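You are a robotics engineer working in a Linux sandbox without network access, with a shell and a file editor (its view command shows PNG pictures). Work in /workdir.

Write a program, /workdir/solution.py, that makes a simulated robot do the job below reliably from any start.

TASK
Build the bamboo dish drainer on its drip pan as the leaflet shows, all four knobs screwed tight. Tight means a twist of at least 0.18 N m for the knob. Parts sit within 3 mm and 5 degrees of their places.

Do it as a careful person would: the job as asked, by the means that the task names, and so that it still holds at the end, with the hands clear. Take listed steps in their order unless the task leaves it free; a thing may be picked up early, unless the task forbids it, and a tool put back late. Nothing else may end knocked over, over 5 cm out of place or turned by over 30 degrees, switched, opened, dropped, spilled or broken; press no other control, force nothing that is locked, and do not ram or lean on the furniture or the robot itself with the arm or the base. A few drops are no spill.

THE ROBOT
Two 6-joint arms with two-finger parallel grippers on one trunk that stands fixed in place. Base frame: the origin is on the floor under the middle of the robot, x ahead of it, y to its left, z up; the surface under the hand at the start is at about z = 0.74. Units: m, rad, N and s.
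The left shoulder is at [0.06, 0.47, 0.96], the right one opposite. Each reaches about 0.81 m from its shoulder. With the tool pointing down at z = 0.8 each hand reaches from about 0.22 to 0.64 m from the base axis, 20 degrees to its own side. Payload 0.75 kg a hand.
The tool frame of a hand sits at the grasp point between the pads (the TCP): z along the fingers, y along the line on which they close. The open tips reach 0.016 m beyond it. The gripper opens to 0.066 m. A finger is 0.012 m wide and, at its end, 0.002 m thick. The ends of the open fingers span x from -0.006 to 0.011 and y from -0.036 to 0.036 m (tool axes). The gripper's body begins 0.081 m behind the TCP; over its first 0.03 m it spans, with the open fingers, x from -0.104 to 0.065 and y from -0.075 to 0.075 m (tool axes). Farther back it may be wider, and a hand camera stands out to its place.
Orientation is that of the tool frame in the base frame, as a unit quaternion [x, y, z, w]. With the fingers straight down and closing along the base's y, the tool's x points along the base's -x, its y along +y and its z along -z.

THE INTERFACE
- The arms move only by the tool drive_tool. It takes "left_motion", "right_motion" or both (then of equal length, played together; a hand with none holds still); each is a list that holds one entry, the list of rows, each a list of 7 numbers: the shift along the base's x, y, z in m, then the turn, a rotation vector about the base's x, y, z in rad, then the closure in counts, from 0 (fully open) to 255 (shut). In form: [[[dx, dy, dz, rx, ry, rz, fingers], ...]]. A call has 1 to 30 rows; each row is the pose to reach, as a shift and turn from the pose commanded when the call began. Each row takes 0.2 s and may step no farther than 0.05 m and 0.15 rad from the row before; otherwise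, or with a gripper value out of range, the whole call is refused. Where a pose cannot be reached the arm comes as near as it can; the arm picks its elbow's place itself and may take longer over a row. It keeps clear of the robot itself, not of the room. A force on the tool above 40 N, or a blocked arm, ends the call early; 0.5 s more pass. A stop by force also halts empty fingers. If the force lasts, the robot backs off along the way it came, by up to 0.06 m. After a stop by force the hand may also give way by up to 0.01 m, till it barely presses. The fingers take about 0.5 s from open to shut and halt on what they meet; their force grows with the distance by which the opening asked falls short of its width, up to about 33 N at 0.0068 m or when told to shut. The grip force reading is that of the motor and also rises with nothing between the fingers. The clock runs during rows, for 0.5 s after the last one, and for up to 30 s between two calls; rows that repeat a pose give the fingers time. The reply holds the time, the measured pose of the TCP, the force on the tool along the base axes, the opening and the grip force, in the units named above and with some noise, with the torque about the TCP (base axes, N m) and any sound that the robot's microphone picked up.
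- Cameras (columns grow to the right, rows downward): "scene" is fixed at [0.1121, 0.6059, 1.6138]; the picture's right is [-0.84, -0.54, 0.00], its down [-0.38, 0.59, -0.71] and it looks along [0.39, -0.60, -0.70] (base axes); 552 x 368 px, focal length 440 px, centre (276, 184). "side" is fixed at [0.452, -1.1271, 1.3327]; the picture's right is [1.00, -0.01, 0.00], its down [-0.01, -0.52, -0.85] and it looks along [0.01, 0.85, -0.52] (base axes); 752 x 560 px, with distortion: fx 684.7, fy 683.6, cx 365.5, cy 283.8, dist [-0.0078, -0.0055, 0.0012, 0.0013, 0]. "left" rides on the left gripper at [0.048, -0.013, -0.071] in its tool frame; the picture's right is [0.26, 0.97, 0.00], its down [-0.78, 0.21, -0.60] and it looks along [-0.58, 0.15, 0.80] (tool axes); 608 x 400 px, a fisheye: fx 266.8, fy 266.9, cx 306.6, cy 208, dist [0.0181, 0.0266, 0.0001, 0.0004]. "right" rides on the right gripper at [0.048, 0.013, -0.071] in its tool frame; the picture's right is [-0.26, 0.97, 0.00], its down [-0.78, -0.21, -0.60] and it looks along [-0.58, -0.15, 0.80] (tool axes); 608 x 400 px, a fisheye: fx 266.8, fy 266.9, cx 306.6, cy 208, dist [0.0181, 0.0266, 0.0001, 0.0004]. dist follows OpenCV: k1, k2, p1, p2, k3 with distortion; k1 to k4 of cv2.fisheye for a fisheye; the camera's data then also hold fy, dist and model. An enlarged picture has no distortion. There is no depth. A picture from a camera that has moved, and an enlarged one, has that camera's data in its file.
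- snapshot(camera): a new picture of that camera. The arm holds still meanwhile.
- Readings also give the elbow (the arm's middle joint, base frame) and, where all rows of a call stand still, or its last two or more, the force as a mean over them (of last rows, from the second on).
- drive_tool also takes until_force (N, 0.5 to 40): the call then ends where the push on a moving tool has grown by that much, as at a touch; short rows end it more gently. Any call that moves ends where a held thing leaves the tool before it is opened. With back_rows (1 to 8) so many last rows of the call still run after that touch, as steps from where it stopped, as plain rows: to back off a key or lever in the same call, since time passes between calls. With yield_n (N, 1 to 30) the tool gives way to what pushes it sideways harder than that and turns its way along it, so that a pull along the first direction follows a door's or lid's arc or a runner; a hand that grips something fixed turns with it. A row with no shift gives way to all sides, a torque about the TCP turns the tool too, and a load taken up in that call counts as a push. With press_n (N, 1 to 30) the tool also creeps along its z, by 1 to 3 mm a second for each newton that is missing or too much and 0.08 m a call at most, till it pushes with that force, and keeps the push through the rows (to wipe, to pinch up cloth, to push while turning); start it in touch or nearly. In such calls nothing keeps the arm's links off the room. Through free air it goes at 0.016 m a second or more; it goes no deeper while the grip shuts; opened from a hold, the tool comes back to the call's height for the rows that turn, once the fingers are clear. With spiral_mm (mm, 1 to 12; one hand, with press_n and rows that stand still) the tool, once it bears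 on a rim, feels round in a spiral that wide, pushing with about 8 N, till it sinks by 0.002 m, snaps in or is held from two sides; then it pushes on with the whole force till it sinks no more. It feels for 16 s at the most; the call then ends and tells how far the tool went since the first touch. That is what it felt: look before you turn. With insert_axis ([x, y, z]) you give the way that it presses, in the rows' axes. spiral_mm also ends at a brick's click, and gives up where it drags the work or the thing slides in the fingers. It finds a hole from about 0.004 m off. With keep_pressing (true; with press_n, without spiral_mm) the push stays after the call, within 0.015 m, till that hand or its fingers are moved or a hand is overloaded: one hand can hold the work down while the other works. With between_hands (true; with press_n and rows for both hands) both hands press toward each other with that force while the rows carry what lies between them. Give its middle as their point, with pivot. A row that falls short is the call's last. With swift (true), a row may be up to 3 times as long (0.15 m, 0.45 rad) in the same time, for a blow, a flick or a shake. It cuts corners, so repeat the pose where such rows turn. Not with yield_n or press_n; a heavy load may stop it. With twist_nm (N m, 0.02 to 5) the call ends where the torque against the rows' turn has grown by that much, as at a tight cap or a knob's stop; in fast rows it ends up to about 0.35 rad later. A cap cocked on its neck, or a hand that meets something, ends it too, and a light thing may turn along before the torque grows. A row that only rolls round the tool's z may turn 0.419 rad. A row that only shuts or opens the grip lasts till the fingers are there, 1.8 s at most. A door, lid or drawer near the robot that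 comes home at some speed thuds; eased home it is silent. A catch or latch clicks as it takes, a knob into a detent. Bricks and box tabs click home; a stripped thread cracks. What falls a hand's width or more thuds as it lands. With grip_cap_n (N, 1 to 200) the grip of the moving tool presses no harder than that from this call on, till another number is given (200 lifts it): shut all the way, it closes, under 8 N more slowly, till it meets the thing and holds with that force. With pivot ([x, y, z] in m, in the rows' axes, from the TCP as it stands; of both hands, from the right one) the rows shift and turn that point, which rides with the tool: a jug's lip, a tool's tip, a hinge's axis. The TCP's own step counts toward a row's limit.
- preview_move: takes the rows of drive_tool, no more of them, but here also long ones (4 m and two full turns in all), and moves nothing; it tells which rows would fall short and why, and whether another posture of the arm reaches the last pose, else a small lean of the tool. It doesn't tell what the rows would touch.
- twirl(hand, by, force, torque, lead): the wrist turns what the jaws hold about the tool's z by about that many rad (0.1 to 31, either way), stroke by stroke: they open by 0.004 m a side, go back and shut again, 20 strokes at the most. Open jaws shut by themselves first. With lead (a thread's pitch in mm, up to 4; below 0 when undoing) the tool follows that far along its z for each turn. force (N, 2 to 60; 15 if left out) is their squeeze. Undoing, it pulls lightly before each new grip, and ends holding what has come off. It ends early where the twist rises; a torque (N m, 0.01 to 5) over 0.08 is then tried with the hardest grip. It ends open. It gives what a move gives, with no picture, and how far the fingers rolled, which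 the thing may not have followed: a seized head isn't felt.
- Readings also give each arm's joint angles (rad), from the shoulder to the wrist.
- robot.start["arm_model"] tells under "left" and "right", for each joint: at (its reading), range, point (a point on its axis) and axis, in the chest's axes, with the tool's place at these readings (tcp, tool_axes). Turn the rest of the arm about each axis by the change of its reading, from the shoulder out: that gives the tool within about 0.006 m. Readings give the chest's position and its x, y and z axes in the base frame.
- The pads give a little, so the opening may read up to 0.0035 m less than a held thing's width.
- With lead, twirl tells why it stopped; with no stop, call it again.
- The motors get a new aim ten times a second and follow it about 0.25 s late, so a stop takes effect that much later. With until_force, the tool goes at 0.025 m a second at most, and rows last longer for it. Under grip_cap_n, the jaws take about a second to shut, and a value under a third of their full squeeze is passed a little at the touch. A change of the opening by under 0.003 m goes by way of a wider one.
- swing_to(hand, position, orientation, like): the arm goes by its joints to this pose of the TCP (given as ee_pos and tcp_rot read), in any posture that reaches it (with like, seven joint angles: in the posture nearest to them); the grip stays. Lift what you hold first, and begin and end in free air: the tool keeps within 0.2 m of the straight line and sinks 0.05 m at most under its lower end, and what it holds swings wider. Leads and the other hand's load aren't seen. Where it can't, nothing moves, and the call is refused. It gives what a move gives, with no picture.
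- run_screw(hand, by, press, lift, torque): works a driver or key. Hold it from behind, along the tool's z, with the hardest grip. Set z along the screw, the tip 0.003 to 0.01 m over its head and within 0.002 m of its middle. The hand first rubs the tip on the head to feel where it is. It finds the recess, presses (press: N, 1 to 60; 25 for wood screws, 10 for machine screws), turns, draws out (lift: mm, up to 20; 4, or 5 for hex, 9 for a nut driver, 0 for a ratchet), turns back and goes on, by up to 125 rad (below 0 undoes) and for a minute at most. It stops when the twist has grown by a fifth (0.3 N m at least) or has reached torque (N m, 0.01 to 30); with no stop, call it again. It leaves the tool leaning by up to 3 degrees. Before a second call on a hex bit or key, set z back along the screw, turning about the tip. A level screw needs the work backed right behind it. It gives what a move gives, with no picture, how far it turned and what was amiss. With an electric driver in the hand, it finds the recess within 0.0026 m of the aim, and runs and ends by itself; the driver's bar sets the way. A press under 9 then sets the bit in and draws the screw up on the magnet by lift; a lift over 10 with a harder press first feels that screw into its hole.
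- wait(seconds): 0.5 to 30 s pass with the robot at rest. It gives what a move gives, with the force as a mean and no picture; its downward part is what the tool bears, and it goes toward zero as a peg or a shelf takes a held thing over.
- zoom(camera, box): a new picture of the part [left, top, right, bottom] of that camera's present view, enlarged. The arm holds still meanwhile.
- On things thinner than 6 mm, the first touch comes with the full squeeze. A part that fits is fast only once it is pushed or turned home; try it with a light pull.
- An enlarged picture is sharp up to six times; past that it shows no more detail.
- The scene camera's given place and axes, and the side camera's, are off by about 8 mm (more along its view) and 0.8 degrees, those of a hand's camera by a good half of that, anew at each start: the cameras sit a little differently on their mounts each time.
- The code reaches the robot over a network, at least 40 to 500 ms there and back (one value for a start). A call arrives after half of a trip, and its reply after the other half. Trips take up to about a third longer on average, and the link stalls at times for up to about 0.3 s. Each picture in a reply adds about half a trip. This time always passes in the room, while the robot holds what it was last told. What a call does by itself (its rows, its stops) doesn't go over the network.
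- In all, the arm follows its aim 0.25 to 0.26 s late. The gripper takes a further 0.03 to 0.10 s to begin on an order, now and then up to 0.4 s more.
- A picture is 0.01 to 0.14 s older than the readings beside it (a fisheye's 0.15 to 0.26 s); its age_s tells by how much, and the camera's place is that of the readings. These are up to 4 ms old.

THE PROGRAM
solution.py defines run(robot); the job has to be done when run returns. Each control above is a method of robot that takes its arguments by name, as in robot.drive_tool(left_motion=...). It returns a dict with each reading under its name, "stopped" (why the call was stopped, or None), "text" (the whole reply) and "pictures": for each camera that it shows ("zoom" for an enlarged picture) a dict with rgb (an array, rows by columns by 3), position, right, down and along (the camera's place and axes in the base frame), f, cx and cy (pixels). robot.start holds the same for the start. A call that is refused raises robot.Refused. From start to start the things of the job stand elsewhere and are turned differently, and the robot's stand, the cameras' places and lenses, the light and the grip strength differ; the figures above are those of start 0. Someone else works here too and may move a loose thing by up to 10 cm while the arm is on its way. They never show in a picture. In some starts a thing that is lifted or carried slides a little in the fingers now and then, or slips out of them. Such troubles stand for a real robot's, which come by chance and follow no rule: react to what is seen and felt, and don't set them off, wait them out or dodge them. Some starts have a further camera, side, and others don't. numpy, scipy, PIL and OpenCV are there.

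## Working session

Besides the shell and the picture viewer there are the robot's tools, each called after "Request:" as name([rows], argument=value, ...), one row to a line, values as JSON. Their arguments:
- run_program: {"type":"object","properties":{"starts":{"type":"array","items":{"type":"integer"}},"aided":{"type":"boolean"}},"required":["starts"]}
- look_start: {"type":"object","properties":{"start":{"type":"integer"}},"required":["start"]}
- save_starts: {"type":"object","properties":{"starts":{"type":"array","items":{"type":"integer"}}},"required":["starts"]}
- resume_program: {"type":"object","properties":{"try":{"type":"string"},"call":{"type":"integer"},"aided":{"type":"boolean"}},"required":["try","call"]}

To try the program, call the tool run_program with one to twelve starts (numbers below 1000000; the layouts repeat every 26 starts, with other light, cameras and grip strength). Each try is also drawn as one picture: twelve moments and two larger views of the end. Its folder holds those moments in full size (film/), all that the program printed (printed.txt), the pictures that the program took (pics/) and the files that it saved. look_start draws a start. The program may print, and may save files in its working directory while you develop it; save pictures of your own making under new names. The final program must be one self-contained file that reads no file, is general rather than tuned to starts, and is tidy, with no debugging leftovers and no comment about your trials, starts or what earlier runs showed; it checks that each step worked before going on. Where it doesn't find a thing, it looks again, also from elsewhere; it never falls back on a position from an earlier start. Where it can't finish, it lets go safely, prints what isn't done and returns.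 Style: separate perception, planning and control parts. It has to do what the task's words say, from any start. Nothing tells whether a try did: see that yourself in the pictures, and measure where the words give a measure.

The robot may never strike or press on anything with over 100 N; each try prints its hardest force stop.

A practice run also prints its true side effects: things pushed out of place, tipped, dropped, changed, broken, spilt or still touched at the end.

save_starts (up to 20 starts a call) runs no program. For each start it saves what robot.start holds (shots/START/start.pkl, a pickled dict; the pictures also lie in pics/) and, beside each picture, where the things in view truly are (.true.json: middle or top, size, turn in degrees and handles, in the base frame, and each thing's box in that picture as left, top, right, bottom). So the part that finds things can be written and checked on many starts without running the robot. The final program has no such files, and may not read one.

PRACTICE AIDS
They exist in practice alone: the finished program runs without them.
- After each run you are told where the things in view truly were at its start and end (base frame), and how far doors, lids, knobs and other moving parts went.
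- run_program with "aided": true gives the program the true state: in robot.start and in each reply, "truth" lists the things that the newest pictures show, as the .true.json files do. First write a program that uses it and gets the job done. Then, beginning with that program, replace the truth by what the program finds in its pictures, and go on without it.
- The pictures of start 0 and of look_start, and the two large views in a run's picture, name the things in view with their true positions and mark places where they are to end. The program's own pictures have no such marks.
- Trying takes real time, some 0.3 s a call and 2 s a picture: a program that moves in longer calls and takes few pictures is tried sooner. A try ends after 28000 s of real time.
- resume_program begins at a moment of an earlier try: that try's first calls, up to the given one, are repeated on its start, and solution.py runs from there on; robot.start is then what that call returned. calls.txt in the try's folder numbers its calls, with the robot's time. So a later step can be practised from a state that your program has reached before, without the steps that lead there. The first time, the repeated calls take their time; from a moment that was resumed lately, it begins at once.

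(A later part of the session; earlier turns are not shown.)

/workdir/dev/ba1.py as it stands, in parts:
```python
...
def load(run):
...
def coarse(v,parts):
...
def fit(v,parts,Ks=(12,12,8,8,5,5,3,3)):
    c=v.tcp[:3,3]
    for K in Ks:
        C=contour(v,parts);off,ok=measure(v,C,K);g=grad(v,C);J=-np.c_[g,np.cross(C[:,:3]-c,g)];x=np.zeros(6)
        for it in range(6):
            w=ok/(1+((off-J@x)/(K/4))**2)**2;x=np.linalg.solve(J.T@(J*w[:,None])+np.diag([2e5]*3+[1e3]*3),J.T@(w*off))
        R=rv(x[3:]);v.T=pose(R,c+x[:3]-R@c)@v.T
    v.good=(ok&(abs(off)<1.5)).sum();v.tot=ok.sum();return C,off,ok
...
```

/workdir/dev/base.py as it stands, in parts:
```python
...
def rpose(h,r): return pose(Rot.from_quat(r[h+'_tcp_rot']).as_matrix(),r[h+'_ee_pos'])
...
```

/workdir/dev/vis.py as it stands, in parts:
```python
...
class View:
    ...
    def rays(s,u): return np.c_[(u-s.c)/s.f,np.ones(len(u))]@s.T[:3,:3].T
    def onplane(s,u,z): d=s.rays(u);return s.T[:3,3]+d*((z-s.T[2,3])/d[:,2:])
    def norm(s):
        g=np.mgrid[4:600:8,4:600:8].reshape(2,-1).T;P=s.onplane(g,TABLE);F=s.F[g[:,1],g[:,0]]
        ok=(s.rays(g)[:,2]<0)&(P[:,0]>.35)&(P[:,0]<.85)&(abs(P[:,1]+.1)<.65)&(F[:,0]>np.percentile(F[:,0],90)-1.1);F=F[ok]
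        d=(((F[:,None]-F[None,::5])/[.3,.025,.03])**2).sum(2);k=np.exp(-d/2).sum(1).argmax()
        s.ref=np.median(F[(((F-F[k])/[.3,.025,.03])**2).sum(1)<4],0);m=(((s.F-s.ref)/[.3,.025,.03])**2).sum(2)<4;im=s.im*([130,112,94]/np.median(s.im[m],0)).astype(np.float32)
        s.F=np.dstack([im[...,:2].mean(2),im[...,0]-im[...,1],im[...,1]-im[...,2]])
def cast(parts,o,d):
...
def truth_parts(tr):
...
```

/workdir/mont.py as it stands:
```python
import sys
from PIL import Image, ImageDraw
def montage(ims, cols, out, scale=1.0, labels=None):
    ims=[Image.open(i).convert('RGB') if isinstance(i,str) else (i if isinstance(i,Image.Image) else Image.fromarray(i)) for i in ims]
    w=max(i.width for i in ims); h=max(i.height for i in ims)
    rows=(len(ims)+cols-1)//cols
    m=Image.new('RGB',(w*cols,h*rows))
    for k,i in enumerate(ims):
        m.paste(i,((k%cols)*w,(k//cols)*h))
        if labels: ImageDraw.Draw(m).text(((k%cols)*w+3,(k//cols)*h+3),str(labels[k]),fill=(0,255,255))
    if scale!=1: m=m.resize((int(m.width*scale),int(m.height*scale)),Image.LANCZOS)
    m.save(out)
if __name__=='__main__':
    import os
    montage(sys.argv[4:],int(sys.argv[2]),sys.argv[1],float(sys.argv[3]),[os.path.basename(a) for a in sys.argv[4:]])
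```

Request:
run_program(starts=[0,1,2,3,4,5,6,7,8,9,21,22], aided=true)

```text
start 0: the program ran to its end; ended at 49 s after 36 calls; force stops 0; side effects: none; picture: runs/010_start0/film.png
truly, at the start (base frame, m): drip pan middle [0.656, -0.14, 0.753], turned -90.0 degrees; end frame middle [0.61, -0.385, 0.75], turned -97.0 degrees; end frame middle [0.614, -0.557, 0.75], turned -108.0 degrees; slat middle [0.574, 0.032, 0.748], turned 2.0 degrees; slat middle [0.618, 0.072, 0.748], turned 1.0 degrees; slat middle [0.512, 0.115, 0.748], turned -2.0 degrees; slat middle [0.606, 0.154, 0.748], turned 0.0 degrees; slat middle [0.683, 0.239, 0.748], turned -7.0 degrees; four-peg rail middle [0.732, 0.346, 0.747], turned 166.0 degrees; long peg middle [0.45, -0.345, 0.803], turned -89.0 degrees; long peg middle [0.451, -0.387, 0.803], turned -89.0 degrees; long peg middle [0.451, -0.429, 0.803], turned -89.0 degrees; long peg middle [0.451, -0.471, 0.803], turned -89.0 degrees; three-peg rail middle [0.45, -0.154, 0.747], turned -95.0 degrees; short peg middle [0.408, -0.367, 0.786], turned -89.0 degrees; short peg middle [0.409, -0.409, 0.786], turned -89.0 degrees
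truly, at the end (base frame, m): drip pan middle [0.656, -0.14, 0.753], turned -90.0 degrees; end frame middle [0.61, -0.385, 0.75], turned -97.0 degrees; end frame middle [0.614, -0.557, 0.75], turned -108.0 degrees; slat middle [0.574, 0.032, 0.748], turned 2.0 degrees; slat middle [0.618, 0.072, 0.748], turned 1.0 degrees; slat middle [0.512, 0.115, 0.748], turned -2.0 degrees; slat middle [0.606, 0.154, 0.748], turned 0.0 degrees; slat middle [0.683, 0.239, 0.748], turned -7.0 degrees; four-peg rail middle [0.732, 0.346, 0.747], turned 166.0 degrees; long peg middle [0.45, -0.345, 0.803], turned -89.0 degrees; long peg middle [0.451, -0.387, 0.803], turned -89.0 degrees; long peg middle [0.451, -0.429, 0.803], turned -89.0 degrees; long peg middle [0.451, -0.471, 0.803], turned -89.0 degrees; three-peg rail middle [0.45, -0.154, 0.747], turned -95.0 degrees; short peg middle [0.408, -0.367, 0.786], turned -89.0 degrees; short peg middle [0.409, -0.409, 0.786], turned -89.0 degrees
846.0760498046875
62.8181266784668

start 1: the program ran to its end; ended at 39 s after 36 calls; force stops 0; side effects: none; picture: runs/010_start1/film.png
truly, at the start (base frame, m): drip pan middle [0.582, -0.189, 0.753], turned -93.0 degrees; end frame middle [0.574, -0.437, 0.75], turned -86.0 degrees; end frame middle [0.645, -0.607, 0.75], turned -76.0 degrees; slat middle [0.559, -0.012, 0.748], turned 2.0 degrees; slat middle [0.523, 0.025, 0.748], turned 2.0 degrees; slat middle [0.55, 0.062, 0.748], turned 0.0 degrees; slat middle [0.671, 0.139, 0.748], turned -9.0 degrees; slat middle [0.597, 0.268, 0.748], turned -11.0 degrees; four-peg rail middle [0.563, 0.198, 0.747], turned -1.0 degrees; long peg middle [0.396, -0.376, 0.803], turned -82.0 degrees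; long peg middle [0.402, -0.418, 0.803], turned -82.0 degrees; long peg middle [0.408, -0.459, 0.803], turned -82.0 degrees; long peg middle [0.413, -0.501, 0.803], turned -82.0 degrees; three-peg rail middle [0.403, -0.199, 0.747], turned -94.0 degrees; short peg middle [0.358, -0.402, 0.786], turned -82.0 degrees; short peg middle [0.363, -0.444, 0.786], turned -82.0 degrees
truly, at the end (base frame, m): drip pan middle [0.582, -0.189, 0.753], turned -93.0 degrees; end frame middle [0.574, -0.437, 0.75], turned -86.0 degrees; end frame middle [0.645, -0.607, 0.75], turned -76.0 degrees; slat middle [0.559, -0.012, 0.748], turned 2.0 degrees; slat middle [0.523, 0.025, 0.748], turned 2.0 degrees; slat middle [0.55, 0.062, 0.748], turned 0.0 degrees; slat middle [0.671, 0.139, 0.748], turned -9.0 degrees; slat middle [0.597, 0.268, 0.748], turned -11.0 degrees; four-peg rail middle [0.563, 0.198, 0.747], turned -1.0 degrees; long peg middle [0.396, -0.376, 0.803], turned -82.0 degrees; long peg middle [0.402, -0.418, 0.803], turned -82.0 degrees; long peg middle [0.408, -0.459, 0.803], turned -82.0 degrees; long peg middle [0.413, -0.501, 0.803], turned -82.0 degrees; three-peg rail middle [0.403, -0.199, 0.747], turned -94.0 degrees; short peg middle [0.358, -0.402, 0.786], turned -82.0 degrees; short peg middle [0.363, -0.444, 0.786], turned -82.0 degrees
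849.7207639217377
48.91987442970276

start 2: the program ran to its end; ended at 49 s after 36 calls; force stops 0; side effects: none; picture: runs/010_start2/film.png
truly, at the start (base frame, m): drip pan middle [0.541, -0.16, 0.753], turned -96.0 degrees; end frame middle [0.554, -0.39, 0.75], turned -94.0 degrees; end frame middle [0.618, -0.562, 0.75], turned -91.0 degrees; slat middle [0.523, 0.027, 0.748], turned -3.0 degrees; slat middle [0.506, 0.07, 0.748], turned 0.0 degrees; slat middle [0.514, 0.108, 0.748], turned 4.0 degrees; slat middle [0.509, 0.153, 0.748], turned -3.0 degrees; slat middle [0.503, 0.195, 0.748], turned 2.0 degrees; four-peg rail middle [0.413, 0.328, 0.747], turned 18.0 degrees; long peg middle [0.385, -0.41, 0.803], turned -97.0 degrees; long peg middle [0.38, -0.451, 0.803], turned -97.0 degrees; long peg middle [0.375, -0.493, 0.803], turned -97.0 degrees; long peg middle [0.37, -0.535, 0.803], turned -97.0 degrees; three-peg rail middle [0.333, -0.074, 0.747], turned -92.0 degrees; short peg middle [0.341, -0.425, 0.786], turned -97.0 degrees; short peg middle [0.336, -0.467, 0.786], turned -97.0 degrees
truly, at the end (base frame, m): drip pan middle [0.541, -0.16, 0.753], turned -96.0 degrees; end frame middle [0.554, -0.39, 0.75], turned -94.0 degrees; end frame middle [0.618, -0.562, 0.75], turned -91.0 degrees; slat middle [0.523, 0.027, 0.748], turned -3.0 degrees; slat middle [0.506, 0.07, 0.748], turned 0.0 degrees; slat middle [0.514, 0.108, 0.748], turned 4.0 degrees; slat middle [0.509, 0.153, 0.748], turned -3.0 degrees; slat middle [0.503, 0.195, 0.748], turned 2.0 degrees; four-peg rail middle [0.413, 0.328, 0.747], turned 18.0 degrees; long peg middle [0.385, -0.41, 0.803], turned -97.0 degrees; long peg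 middle [0.38, -0.451, 0.803], turned -97.0 degrees; long peg middle [0.375, -0.493, 0.803], turned -97.0 degrees; long peg middle [0.37, -0.535, 0.803], turned -97.0 degrees; three-peg rail middle [0.333, -0.074, 0.747], turned -92.0 degrees; short peg middle [0.341, -0.425, 0.786], turned -97.0 degrees; short peg middle [0.336, -0.467, 0.786], turned -97.0 degrees
808.5455646514893
54.16306829452515

start 3: the program ran to its end; ended at 49 s after 36 calls; force stops 0; side effects: none; picture: runs/010_start3/film.png
truly, at the start (base frame, m): drip pan middle [0.561, -0.089, 0.753], turned -87.0 degrees; end frame middle [0.595, -0.334, 0.75], turned -81.0 degrees; end frame middle [0.613, -0.491, 0.75], turned -86.0 degrees; slat middle [0.536, 0.083, 0.748], turned 1.0 degrees; slat middle [0.582, 0.122, 0.748], turned 3.0 degrees; slat middle [0.55, 0.162, 0.748], turned 0.0 degrees; slat middle [0.629, 0.207, 0.748], turned -3.0 degrees; slat middle [0.55, 0.246, 0.748], turned 0.0 degrees; four-peg rail middle [0.611, 0.433, 0.747], turned 178.0 degrees; long peg middle [0.419, -0.317, 0.803], turned -77.0 degrees; long peg middle [0.428, -0.358, 0.803], turned -77.0 degrees; long peg middle [0.438, -0.399, 0.803], turned -77.0 degrees; long peg middle [0.447, -0.44, 0.803], turned -77.0 degrees; three-peg rail middle [0.398, -0.085, 0.747], turned -90.0 degrees; short peg middle [0.383, -0.347, 0.786], turned -77.0 degrees; short peg middle [0.392, -0.388, 0.786], turned -77.0 degrees
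truly, at the end (base frame, m): drip pan middle [0.561, -0.089, 0.753], turned -87.0 degrees; end frame middle [0.595, -0.334, 0.75], turned -81.0 degrees; end frame middle [0.613, -0.491, 0.75], turned -86.0 degrees; slat middle [0.536, 0.083, 0.748], turned 1.0 degrees; slat middle [0.582, 0.122, 0.748], turned 3.0 degrees; slat middle [0.55, 0.162, 0.748], turned 0.0 degrees; slat middle [0.629, 0.207, 0.748], turned -3.0 degrees; slat middle [0.55, 0.246, 0.748], turned 0.0 degrees; four-peg rail middle [0.611, 0.433, 0.747], turned 178.0 degrees; long peg middle [0.419, -0.317, 0.803], turned -77.0 degrees; long peg middle [0.428, -0.358, 0.803], turned -77.0 degrees; long peg middle [0.438, -0.399, 0.803], turned -77.0 degrees; long peg middle [0.447, -0.44, 0.803], turned -77.0 degrees; three-peg rail middle [0.398, -0.085, 0.747], turned -90.0 degrees; short peg middle [0.383, -0.347, 0.786], turned -77.0 degrees; short peg middle [0.392, -0.388, 0.786], turned -77.0 degrees
819.888475894928
51.79871368408203

start 4: the program ran to its end; ended at 39 s after 36 calls; force stops 0; side effects: none; picture: runs/010_start4/film.png
truly, at the start (base frame, m): drip pan middle [0.596, -0.213, 0.753], turned -91.0 degrees; end frame middle [0.598, -0.435, 0.75], turned -94.0 degrees; end frame middle [0.598, -0.607, 0.75], turned -115.0 degrees; slat middle [0.59, -0.037, 0.748], turned -179.0 degrees; slat middle [0.529, 0.012, 0.748], turned -1.0 degrees; slat middle [0.503, 0.059, 0.748], turned 1.0 degrees; slat middle [0.546, 0.097, 0.748], turned 2.0 degrees; slat middle [0.55, 0.146, 0.748], turned 3.0 degrees; four-peg rail middle [0.642, 0.268, 0.747], turned 146.0 degrees; long peg middle [0.447, -0.433, 0.803], turned -96.0 degrees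; long peg middle [0.442, -0.475, 0.803], turned -96.0 degrees; long peg middle [0.438, -0.517, 0.803], turned -96.0 degrees; long peg middle [0.434, -0.559, 0.803], turned -96.0 degrees; three-peg rail middle [0.409, -0.148, 0.747], turned -96.0 degrees; short peg middle [0.403, -0.45, 0.786], turned -96.0 degrees; short peg middle [0.399, -0.492, 0.786], turned -96.0 degrees
truly, at the end (base frame, m): drip pan middle [0.596, -0.213, 0.753], turned -91.0 degrees; end frame middle [0.598, -0.435, 0.75], turned -94.0 degrees; end frame middle [0.598, -0.607, 0.75], turned -115.0 degrees; slat middle [0.59, -0.037, 0.748], turned -179.0 degrees; slat middle [0.529, 0.012, 0.748], turned -1.0 degrees; slat middle [0.503, 0.059, 0.748], turned 1.0 degrees; slat middle [0.546, 0.097, 0.748], turned 2.0 degrees; slat middle [0.55, 0.146, 0.748], turned 3.0 degrees; four-peg rail middle [0.642, 0.268, 0.747], turned 146.0 degrees; long peg middle [0.447, -0.433, 0.803], turned -96.0 degrees; long peg middle [0.442, -0.475, 0.803], turned -96.0 degrees; long peg middle [0.438, -0.517, 0.803], turned -96.0 degrees; long peg middle [0.434, -0.559, 0.803], turned -96.0 degrees; three-peg rail middle [0.409, -0.148, 0.747], turned -96.0 degrees; short peg middle [0.403, -0.45, 0.786], turned -96.0 degrees; short peg middle [0.399, -0.492, 0.786], turned -96.0 degrees
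782.0157234668732
45.41465878486633

start 5: the program ran to its end; ended at 37 s after 36 calls; force stops 0; side effects: none; picture: runs/010_start5/film.png
truly, at the start (base frame, m): drip pan middle [0.582, -0.092, 0.753], turned 174.0 degrees; end frame middle [0.588, -0.308, 0.75], turned -92.0 degrees; end frame middle [0.569, -0.495, 0.75], turned -61.0 degrees; slat middle [0.552, 0.101, 0.748], turned 170.0 degrees; slat middle [0.326, -0.051, 0.748], turned -91.0 degrees; slat middle [0.494, 0.161, 0.748], turned 0.0 degrees; slat middle [0.506, 0.205, 0.748], turned 1.0 degrees; slat middle [0.55, 0.246, 0.748], turned 0.0 degrees; four-peg rail middle [0.685, 0.337, 0.747], turned 13.0 degrees; long peg middle [0.415, -0.338, 0.803], turned -88.0 degrees; long peg middle [0.416, -0.38, 0.803], turned -88.0 degrees; long peg middle [0.418, -0.422, 0.803], turned -88.0 degrees; long peg middle [0.42, -0.464, 0.803], turned -88.0 degrees; three-peg rail middle [0.374, -0.162, 0.747], turned 85.0 degrees; short peg middle [0.374, -0.36, 0.786], turned -88.0 degrees; short peg middle [0.375, -0.402, 0.786], turned -88.0 degrees
truly, at the end (base frame, m): drip pan middle [0.582, -0.092, 0.753], turned 174.0 degrees; end frame middle [0.588, -0.308, 0.75], turned -92.0 degrees; end frame middle [0.569, -0.495, 0.75], turned -61.0 degrees; slat middle [0.552, 0.101, 0.748], turned 170.0 degrees; slat middle [0.326, -0.051, 0.748], turned -91.0 degrees; slat middle [0.494, 0.161, 0.748], turned 0.0 degrees; slat middle [0.506, 0.205, 0.748], turned 1.0 degrees; slat middle [0.55, 0.246, 0.748], turned 0.0 degrees; four-peg rail middle [0.685, 0.337, 0.747], turned 13.0 degrees; long peg middle [0.415, -0.338, 0.803], turned -88.0 degrees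; long peg middle [0.416, -0.38, 0.803], turned -88.0 degrees; long peg middle [0.418, -0.422, 0.803], turned -88.0 degrees; long peg middle [0.42, -0.464, 0.803], turned -88.0 degrees; three-peg rail middle [0.374, -0.162, 0.747], turned 85.0 degrees; short peg middle [0.374, -0.36, 0.786], turned -88.0 degrees; short peg middle [0.375, -0.402, 0.786], turned -88.0 degrees
846.4109666347504
40.96043157577515

start 6: the program ran to its end; ended at 50 s after 36 calls; force stops 0; side effects: none; picture: runs/010_start6/film.png
truly, at the start (base frame, m): drip pan middle [0.579, -0.094, 0.753], turned -96.0 degrees; end frame middle [0.575, -0.327, 0.75], turned -96.0 degrees; end frame middle [0.628, -0.517, 0.75], turned -60.0 degrees; slat middle [0.565, 0.083, 0.748], turned -1.0 degrees; slat middle [0.573, 0.121, 0.748], turned 1.0 degrees; slat middle [0.573, 0.166, 0.748], turned -175.0 degrees; slat middle [0.596, 0.212, 0.748], turned -2.0 degrees; slat middle [0.579, 0.249, 0.748], turned 1.0 degrees; four-peg rail middle [0.489, 0.37, 0.747], turned -27.0 degrees; long peg middle [0.429, -0.344, 0.803], turned -89.0 degrees; long peg middle [0.43, -0.386, 0.803], turned -89.0 degrees; long peg middle [0.43, -0.428, 0.803], turned -89.0 degrees; long peg middle [0.431, -0.47, 0.803], turned -89.0 degrees; three-peg rail middle [0.423, -0.098, 0.747], turned -87.0 degrees; short peg middle [0.387, -0.365, 0.786], turned -89.0 degrees; short peg middle [0.388, -0.407, 0.786], turned -89.0 degrees
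truly, at the end (base frame, m): drip pan middle [0.579, -0.094, 0.753], turned -96.0 degrees; end frame middle [0.575, -0.327, 0.75], turned -96.0 degrees; end frame middle [0.628, -0.517, 0.75], turned -60.0 degrees; slat middle [0.565, 0.083, 0.748], turned -1.0 degrees; slat middle [0.573, 0.121, 0.748], turned 1.0 degrees; slat middle [0.573, 0.166, 0.748], turned -175.0 degrees; slat middle [0.596, 0.212, 0.748], turned -2.0 degrees; slat middle [0.579, 0.249, 0.748], turned 1.0 degrees; four-peg rail middle [0.489, 0.37, 0.747], turned -27.0 degrees; long peg middle [0.429, -0.344, 0.803], turned -89.0 degrees; long peg middle [0.43, -0.386, 0.803], turned -89.0 degrees; long peg middle [0.43, -0.428, 0.803], turned -89.0 degrees; long peg middle [0.431, -0.47, 0.803], turned -89.0 degrees; three-peg rail middle [0.423, -0.098, 0.747], turned -87.0 degrees; short peg middle [0.387, -0.365, 0.786], turned -89.0 degrees; short peg middle [0.388, -0.407, 0.786], turned -89.0 degrees
815.8683018684387
51.1608989238739

start 7: the program ran to its end; ended at 40 s after 36 calls; force stops 0; side effects: none; picture: runs/010_start7/film.png
truly, at the start (base frame, m): drip pan middle [0.622, -0.098, 0.753], turned -93.0 degrees; end frame middle [0.659, -0.34, 0.75], turned -91.0 degrees; end frame middle [0.676, -0.52, 0.75], turned -81.0 degrees; slat middle [0.595, 0.077, 0.748], turned 1.0 degrees; slat middle [0.584, 0.115, 0.748], turned -1.0 degrees; slat middle [0.685, 0.182, 0.748], turned -10.0 degrees; slat middle [0.705, 0.388, 0.748], turned -168.0 degrees; slat middle [0.6, 0.246, 0.748], turned 0.0 degrees; four-peg rail middle [0.615, 0.299, 0.747], turned 5.0 degrees; long peg middle [0.474, -0.285, 0.803], turned -79.0 degrees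; long peg middle [0.482, -0.326, 0.803], turned -79.0 degrees; long peg middle [0.49, -0.367, 0.803], turned -79.0 degrees; long peg middle [0.499, -0.408, 0.803], turned -79.0 degrees; three-peg rail middle [0.458, -0.1, 0.747], turned -90.0 degrees; short peg middle [0.437, -0.313, 0.786], turned -79.0 degrees; short peg middle [0.445, -0.355, 0.786], turned -79.0 degrees
truly, at the end (base frame, m): drip pan middle [0.622, -0.098, 0.753], turned -93.0 degrees; end frame middle [0.659, -0.34, 0.75], turned -91.0 degrees; end frame middle [0.676, -0.52, 0.75], turned -81.0 degrees; slat middle [0.595, 0.077, 0.748], turned 1.0 degrees; slat middle [0.584, 0.115, 0.748], turned -1.0 degrees; slat middle [0.685, 0.182, 0.748], turned -10.0 degrees; slat middle [0.705, 0.388, 0.748], turned -168.0 degrees; slat middle [0.6, 0.246, 0.748], turned 0.0 degrees; four-peg rail middle [0.615, 0.299, 0.747], turned 5.0 degrees; long peg middle [0.474, -0.285, 0.803], turned -79.0 degrees; long peg middle [0.482, -0.326, 0.803], turned -79.0 degrees; long peg middle [0.49, -0.367, 0.803], turned -79.0 degrees; long peg middle [0.499, -0.408, 0.803], turned -79.0 degrees; three-peg rail middle [0.458, -0.1, 0.747], turned -90.0 degrees; short peg middle [0.437, -0.313, 0.786], turned -79.0 degrees; short peg middle [0.445, -0.355, 0.786], turned -79.0 degrees
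818.2213087081909
46.49986457824707

start 8: the program ran to its end; ended at 43 s after 36 calls; force stops 0; side effects: none; picture: runs/010_start8/film.png
truly, at the start (base frame, m): drip pan middle [0.597, -0.047, 0.753], turned -93.0 degrees; end frame middle [0.634, -0.296, 0.75], turned -90.0 degrees; end frame middle [0.66, -0.47, 0.75], turned -104.0 degrees; slat middle [0.604, 0.135, 0.748], turned 1.0 degrees; slat middle [0.606, 0.17, 0.748], turned 0.0 degrees; slat middle [0.603, 0.205, 0.748], turned 2.0 degrees; slat middle [0.674, 0.262, 0.748], turned 1.0 degrees; slat middle [0.618, 0.337, 0.748], turned 5.0 degrees; four-peg rail middle [0.613, 0.442, 0.747], turned 173.0 degrees; long peg middle [0.499, -0.309, 0.803], turned -105.0 degrees; long peg middle [0.488, -0.35, 0.803], turned -105.0 degrees; long peg middle [0.477, -0.39, 0.803], turned -105.0 degrees; long peg middle [0.466, -0.431, 0.803], turned -105.0 degrees; three-peg rail middle [0.388, -0.098, 0.747], turned 95.0 degrees; short peg middle [0.453, -0.319, 0.786], turned -105.0 degrees; short peg middle [0.442, -0.359, 0.786], turned -105.0 degrees
truly, at the end (base frame, m): drip pan middle [0.597, -0.047, 0.753], turned -93.0 degrees; end frame middle [0.634, -0.296, 0.75], turned -90.0 degrees; end frame middle [0.66, -0.47, 0.75], turned -104.0 degrees; slat middle [0.604, 0.135, 0.748], turned 1.0 degrees; slat middle [0.606, 0.17, 0.748], turned 0.0 degrees; slat middle [0.603, 0.205, 0.748], turned 2.0 degrees; slat middle [0.674, 0.262, 0.748], turned 1.0 degrees; slat middle [0.618, 0.337, 0.748], turned 5.0 degrees; four-peg rail middle [0.613, 0.442, 0.747], turned 173.0 degrees; long peg middle [0.499, -0.309, 0.803], turned -105.0 degrees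; long peg middle [0.488, -0.35, 0.803], turned -105.0 degrees; long peg middle [0.477, -0.39, 0.803], turned -105.0 degrees; long peg middle [0.466, -0.431, 0.803], turned -105.0 degrees; three-peg rail middle [0.388, -0.098, 0.747], turned 95.0 degrees; short peg middle [0.453, -0.319, 0.786], turned -105.0 degrees; short peg middle [0.442, -0.359, 0.786], turned -105.0 degrees
779.6468014717102
47.640613079071045

start 9: the program ran to its end; ended at 38 s after 36 calls; force stops 0; side effects: none; picture: runs/010_start9/film.png
truly, at the start (base frame, m): drip pan middle [0.558, 0.006, 0.753], turned -89.0 degrees; end frame middle [0.6, -0.245, 0.75], turned -91.0 degrees; end frame middle [0.592, -0.412, 0.75], turned -117.0 degrees; slat middle [0.593, 0.179, 0.748], turned -4.0 degrees; slat middle [0.644, 0.24, 0.748], turned 4.0 degrees; slat middle [0.346, 0.401, 0.748], turned -84.0 degrees; slat middle [0.517, 0.291, 0.748], turned -3.0 degrees; slat middle [0.53, 0.343, 0.748], turned -6.0 degrees; four-peg rail middle [0.551, 0.402, 0.747], turned -1.0 degrees; long peg middle [0.408, -0.21, 0.803], turned -86.0 degrees; long peg middle [0.411, -0.252, 0.803], turned -86.0 degrees; long peg middle [0.414, -0.293, 0.803], turned -86.0 degrees; long peg middle [0.417, -0.335, 0.803], turned -86.0 degrees; three-peg rail middle [0.392, -0.025, 0.747], turned -93.0 degrees; short peg middle [0.368, -0.234, 0.786], turned -86.0 degrees; short peg middle [0.371, -0.276, 0.786], turned -86.0 degrees
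truly, at the end (base frame, m): drip pan middle [0.558, 0.006, 0.753], turned -89.0 degrees; end frame middle [0.6, -0.245, 0.75], turned -91.0 degrees; end frame middle [0.592, -0.412, 0.75], turned -117.0 degrees; slat middle [0.593, 0.179, 0.748], turned -4.0 degrees; slat middle [0.644, 0.24, 0.748], turned 4.0 degrees; slat middle [0.346, 0.401, 0.748], turned -84.0 degrees; slat middle [0.517, 0.291, 0.748], turned -3.0 degrees; slat middle [0.53, 0.343, 0.748], turned -6.0 degrees; four-peg rail middle [0.551, 0.402, 0.747], turned -1.0 degrees; long peg middle [0.408, -0.21, 0.803], turned -86.0 degrees; long peg middle [0.411, -0.252, 0.803], turned -86.0 degrees; long peg middle [0.414, -0.293, 0.803], turned -86.0 degrees; long peg middle [0.417, -0.335, 0.803], turned -86.0 degrees; three-peg rail middle [0.392, -0.025, 0.747], turned -93.0 degrees; short peg middle [0.368, -0.234, 0.786], turned -86.0 degrees; short peg middle [0.371, -0.276, 0.786], turned -86.0 degrees
851.1910049915314
55.544766426086426

start 21: the program ran to its end; ended at 40 s after 36 calls; force stops 0; side effects: none; picture: runs/010_start21/film.png
truly, at the start (base frame, m): drip pan middle [0.61, -0.117, 0.753], turned -87.0 degrees; end frame middle [0.59, -0.345, 0.75], turned -94.0 degrees; end frame middle [0.668, -0.521, 0.75], turned -113.0 degrees; slat middle [0.616, 0.068, 0.748], turned 4.0 degrees; slat middle [0.544, 0.121, 0.748], turned -1.0 degrees; slat middle [0.61, 0.159, 0.748], turned -3.0 degrees; slat middle [0.632, 0.207, 0.748], turned 176.0 degrees; slat middle [0.561, 0.359, 0.748], turned -160.0 degrees; four-peg rail middle [0.58, 0.262, 0.747], turned -2.0 degrees; long peg middle [0.416, -0.344, 0.803], turned -86.0 degrees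; long peg middle [0.419, -0.386, 0.803], turned -86.0 degrees; long peg middle [0.422, -0.428, 0.803], turned -86.0 degrees; long peg middle [0.425, -0.47, 0.803], turned -86.0 degrees; three-peg rail middle [0.434, -0.163, 0.747], turned -88.0 degrees; short peg middle [0.376, -0.368, 0.786], turned -86.0 degrees; short peg middle [0.379, -0.41, 0.786], turned -86.0 degrees
truly, at the end (base frame, m): drip pan middle [0.61, -0.117, 0.753], turned -87.0 degrees; end frame middle [0.59, -0.345, 0.75], turned -94.0 degrees; end frame middle [0.668, -0.521, 0.75], turned -113.0 degrees; slat middle [0.616, 0.068, 0.748], turned 4.0 degrees; slat middle [0.544, 0.121, 0.748], turned -1.0 degrees; slat middle [0.61, 0.159, 0.748], turned -3.0 degrees; slat middle [0.632, 0.207, 0.748], turned 176.0 degrees; slat middle [0.561, 0.359, 0.748], turned -160.0 degrees; four-peg rail middle [0.58, 0.262, 0.747], turned -2.0 degrees; long peg middle [0.416, -0.344, 0.803], turned -86.0 degrees; long peg middle [0.419, -0.386, 0.803], turned -86.0 degrees; long peg middle [0.422, -0.428, 0.803], turned -86.0 degrees; long peg middle [0.425, -0.47, 0.803], turned -86.0 degrees; three-peg rail middle [0.434, -0.163, 0.747], turned -88.0 degrees; short peg middle [0.376, -0.368, 0.786], turned -86.0 degrees; short peg middle [0.379, -0.41, 0.786], turned -86.0 degrees
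780.9589912891388
44.03254175186157

start 22: the program ran to its end; ended at 49 s after 36 calls; force stops 0; side effects: none; picture: runs/010_start22/film.png
truly, at the start (base frame, m): drip pan middle [0.608, -0.167, 0.753], turned -90.0 degrees; end frame middle [0.642, -0.402, 0.75], turned -89.0 degrees; end frame middle [0.69, -0.569, 0.75], turned -95.0 degrees; slat middle [0.595, 0.001, 0.748], turned 2.0 degrees; slat middle [0.572, 0.076, 0.748], turned 0.0 degrees; slat middle [0.616, 0.11, 0.748], turned 178.0 degrees; slat middle [0.621, 0.154, 0.748], turned -1.0 degrees; slat middle [0.57, 0.203, 0.748], turned 2.0 degrees; four-peg rail middle [0.616, 0.344, 0.747], turned -53.0 degrees; long peg middle [0.482, -0.404, 0.803], turned -96.0 degrees; long peg middle [0.477, -0.446, 0.803], turned -96.0 degrees; long peg middle [0.473, -0.487, 0.803], turned -96.0 degrees; long peg middle [0.468, -0.529, 0.803], turned -96.0 degrees; three-peg rail middle [0.431, -0.184, 0.747], turned -99.0 degrees; short peg middle [0.438, -0.42, 0.786], turned -96.0 degrees; short peg middle [0.433, -0.462, 0.786], turned -96.0 degrees
truly, at the end (base frame, m): drip pan middle [0.608, -0.167, 0.753], turned -90.0 degrees; end frame middle [0.642, -0.402, 0.75], turned -89.0 degrees; end frame middle [0.69, -0.569, 0.75], turned -95.0 degrees; slat middle [0.595, 0.001, 0.748], turned 2.0 degrees; slat middle [0.572, 0.076, 0.748], turned 0.0 degrees; slat middle [0.616, 0.11, 0.748], turned 178.0 degrees; slat middle [0.621, 0.154, 0.748], turned -1.0 degrees; slat middle [0.57, 0.203, 0.748], turned 2.0 degrees; four-peg rail middle [0.616, 0.344, 0.747], turned -53.0 degrees; long peg middle [0.482, -0.404, 0.803], turned -96.0 degrees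; long peg middle [0.477, -0.446, 0.803], turned -96.0 degrees; long peg middle [0.473, -0.487, 0.803], turned -96.0 degrees; long peg middle [0.468, -0.529, 0.803], turned -96.0 degrees; three-peg rail middle [0.431, -0.184, 0.747], turned -99.0 degrees; short peg middle [0.438, -0.42, 0.786], turned -96.0 degrees; short peg middle [0.433, -0.462, 0.786], turned -96.0 degrees
780.5752475261688
51.22544074058533
```

```bash
cd /workdir; python3 mont.py pics/m1.png 6 0.5 $(ls runs/010_start1/pics/*_zoom.png); python3 mont.py pics/m2.png 6 0.5 $(for i in 0 2 3 4 5 6 7 8 9 21 22 1; do ls runs/010_start$i/pics/*_zoom.png | sed -n '1p;10p'; done)
```

```text
(no output)
```

View /workdir/pics/m1.png

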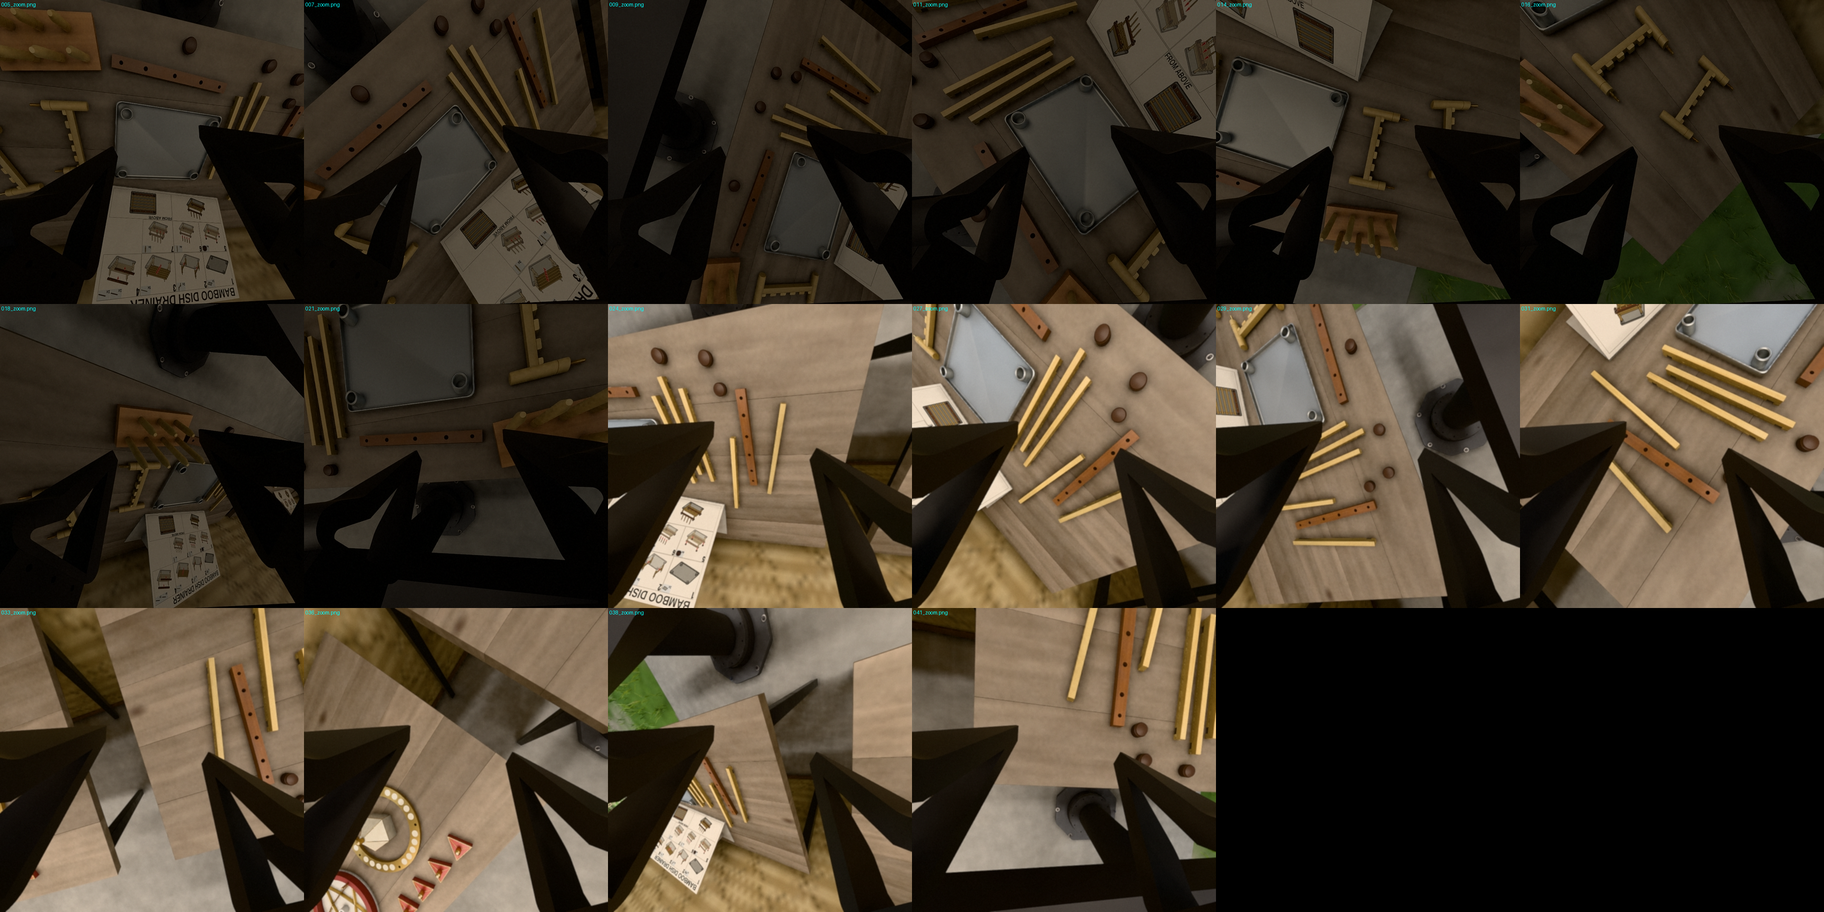

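View /workdir/pics/m2.png

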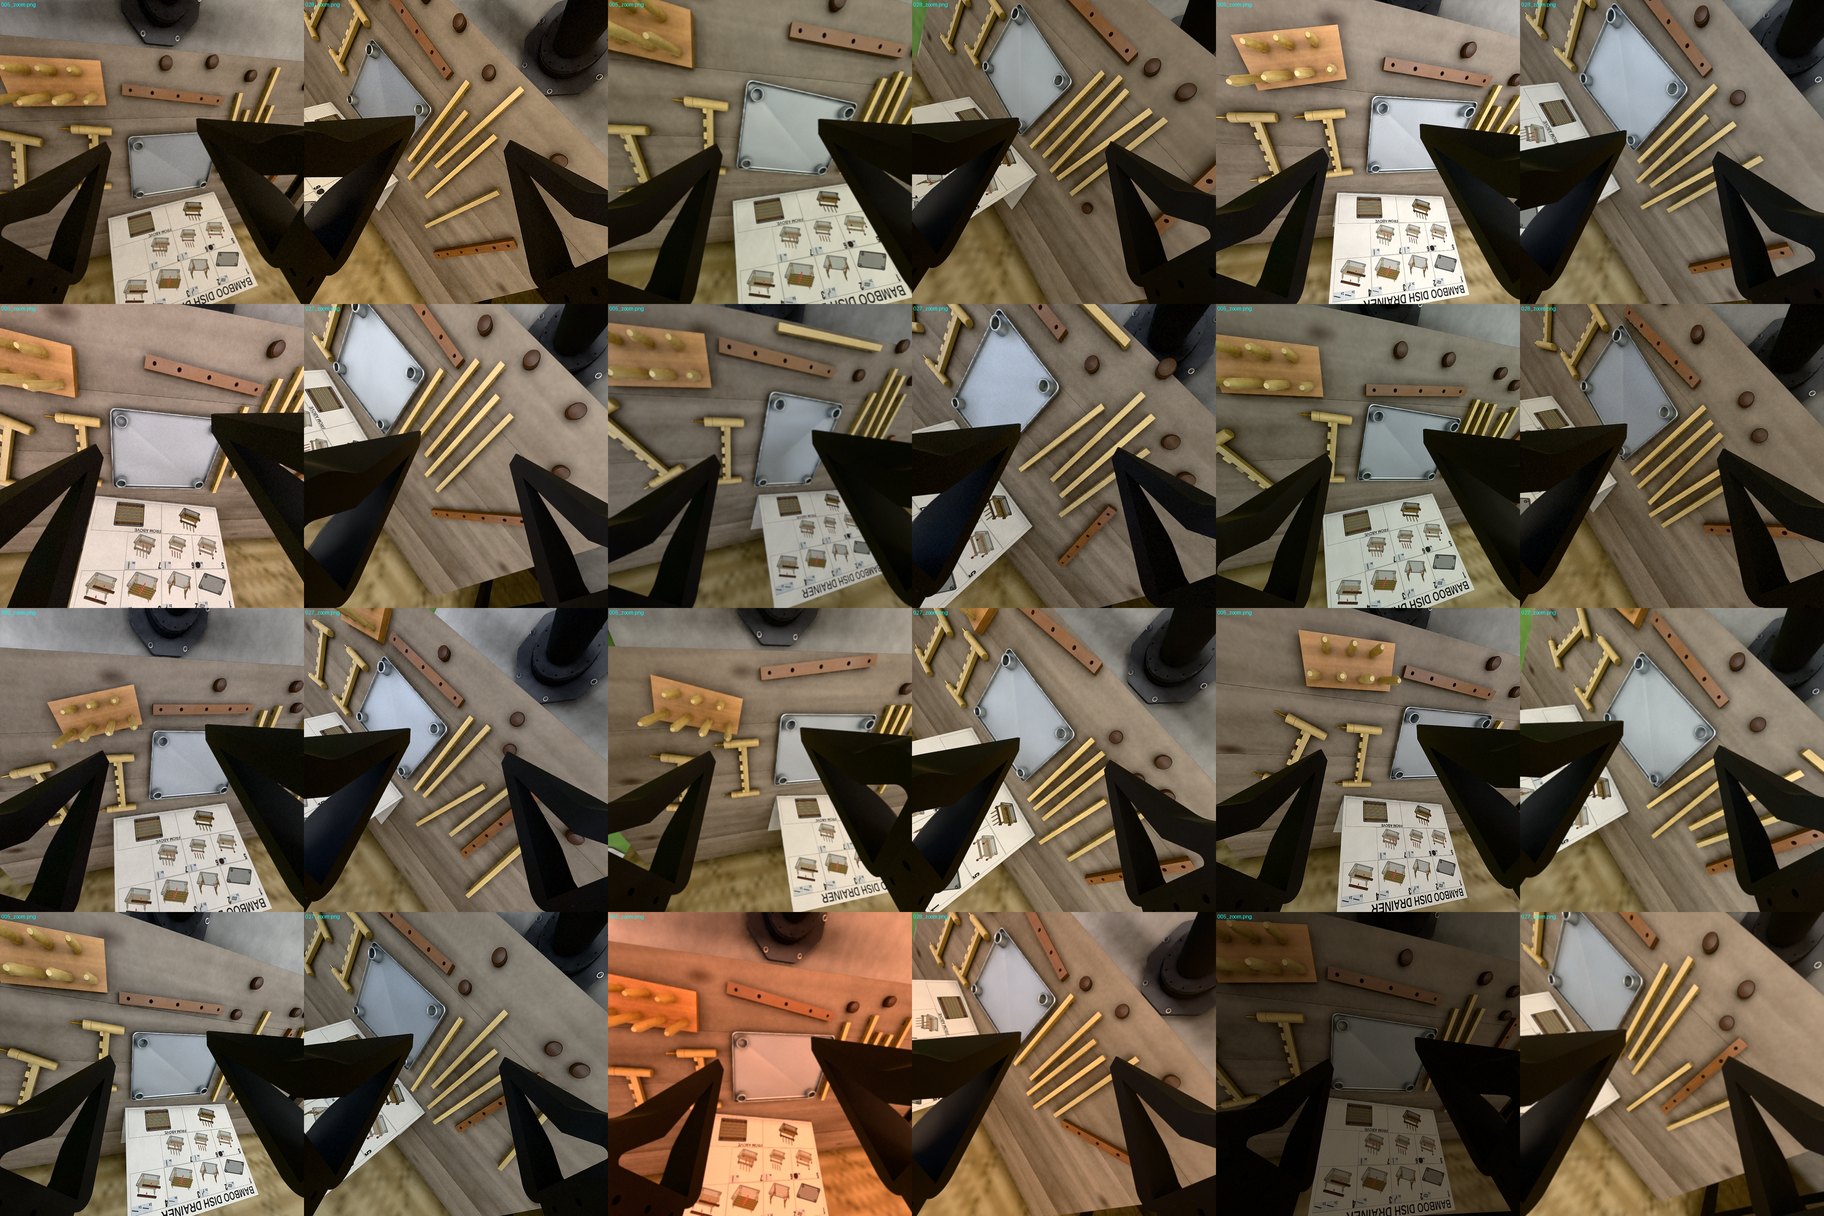

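```bash
cd /workdir; export OMP_NUM_THREADS=1; cat > dev/col1.py <<'E'
from ba1 import *
import glob,json
from PIL import Image
out=[]
for run in sys.argv[2:]:
    o,tr=pickle.load(open(run+'/out.pkl','rb'));parts=truth_parts(tr);fs=sorted(glob.glob(run+'/pics/*_zoom.png'))
    for i in (0,1,3,4,7,8,9,11):
        p=json.load(open(fs[i][:-3]+'json'));p['rgb']=np.array(Image.open(fs[i]).convert('RGB'));v=View(p);v.tcp=rpose(o[i][0],o[i][3]);v.norm()
        try: coarse(v,parts);fit(v,parts,(12,8,8,5,3,3))
        except Exception as e: continue
        if v.good<150 or v.good<.8*v.tot: print(run,i,v.good,v.tot);continue
        g=np.mgrid[0:230:2,0:608:2];u=np.c_[g[1].ravel(),g[0].ravel()];t,m=cast(parts,v.T[:3,3],v.rays(u));m=m.reshape(g[0].shape).astype(np.uint8)
        k=np.ones((3,3));ok=(cv2.erode(m,k)==cv2.dilate(m,k)).ravel();P=v.onplane(u,.74)-parts[0].T[:3,3];m=m.ravel()
        ok&=(m>0)|((P[:,0]>-.25)&(P[:,0]<.08)&(abs(P[:,1])<.5)&(np.random.rand(len(m))<.2))
        out.append((run,i,v.ref,v.F[u[ok,1],u[ok,0]],m[ok]))
pickle.dump(out,open(sys.argv[1],'wb'))
E
cd dev; (python3 col1.py /tmp/c1.pkl ../runs/010_start{0,1,2,3,4,5} & python3 col1.py /tmp/c2.pkl ../runs/010_start{6,7,8,9,21,22}; wait); cd ..; python3 - <<'E'
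import pickle,numpy as np,cv2
from mont import montage
D=pickle.load(open('/tmp/c1.pkl','rb'))+pickle.load(open('/tmp/c2.pkl','rb'))
col=np.array([(128,128,128),(255,255,0),(255,0,0),(0,0,0),(255,0,255),(0,200,255),(0,255,0)],np.uint8);G={}
for run,i,ref,F,m in D: G.setdefault(run[-7:]+'RL'[i>7],[]).append((F,m,ref))
ims=[];lab=[]
for k,v in G.items():
    F=np.vstack([a[0] for a in v]);m=np.concatenate([a[1] for a in v]);p=np.random.permutation(len(m))[:8000];F=F[p];m=m[p]
    im=np.zeros((240,240,3),np.uint8);im[::40]=40;im[:,::40]=40
    x=np.clip(F[:,1]/(F[:,0]+5)*200+40,0,239).astype(int);y=np.clip(200-F[:,2]/(F[:,0]+5)*200,0,239).astype(int);im[y,x]=col[m];ims.append(im);lab.append(k+' '+str(np.round([np.exp(a[2][0]) for a in v])))
montage(ims,6,'pics/m1.png',1,lab)
E
```

```text
../runs/010_start0 4 381 478
../runs/010_start0 7 236 379
../runs/010_start1 7 270 344
../runs/010_start2 7 185 234
../runs/010_start3 7 303 389
../runs/010_start4 0 210 274
../runs/010_start6 7 282 357
../runs/010_start7 7 252 329
../runs/010_start8 11 291 445
../runs/010_start9 0 319 417
../runs/010_start21 7 247 331
../runs/010_start22 7 232 309
```

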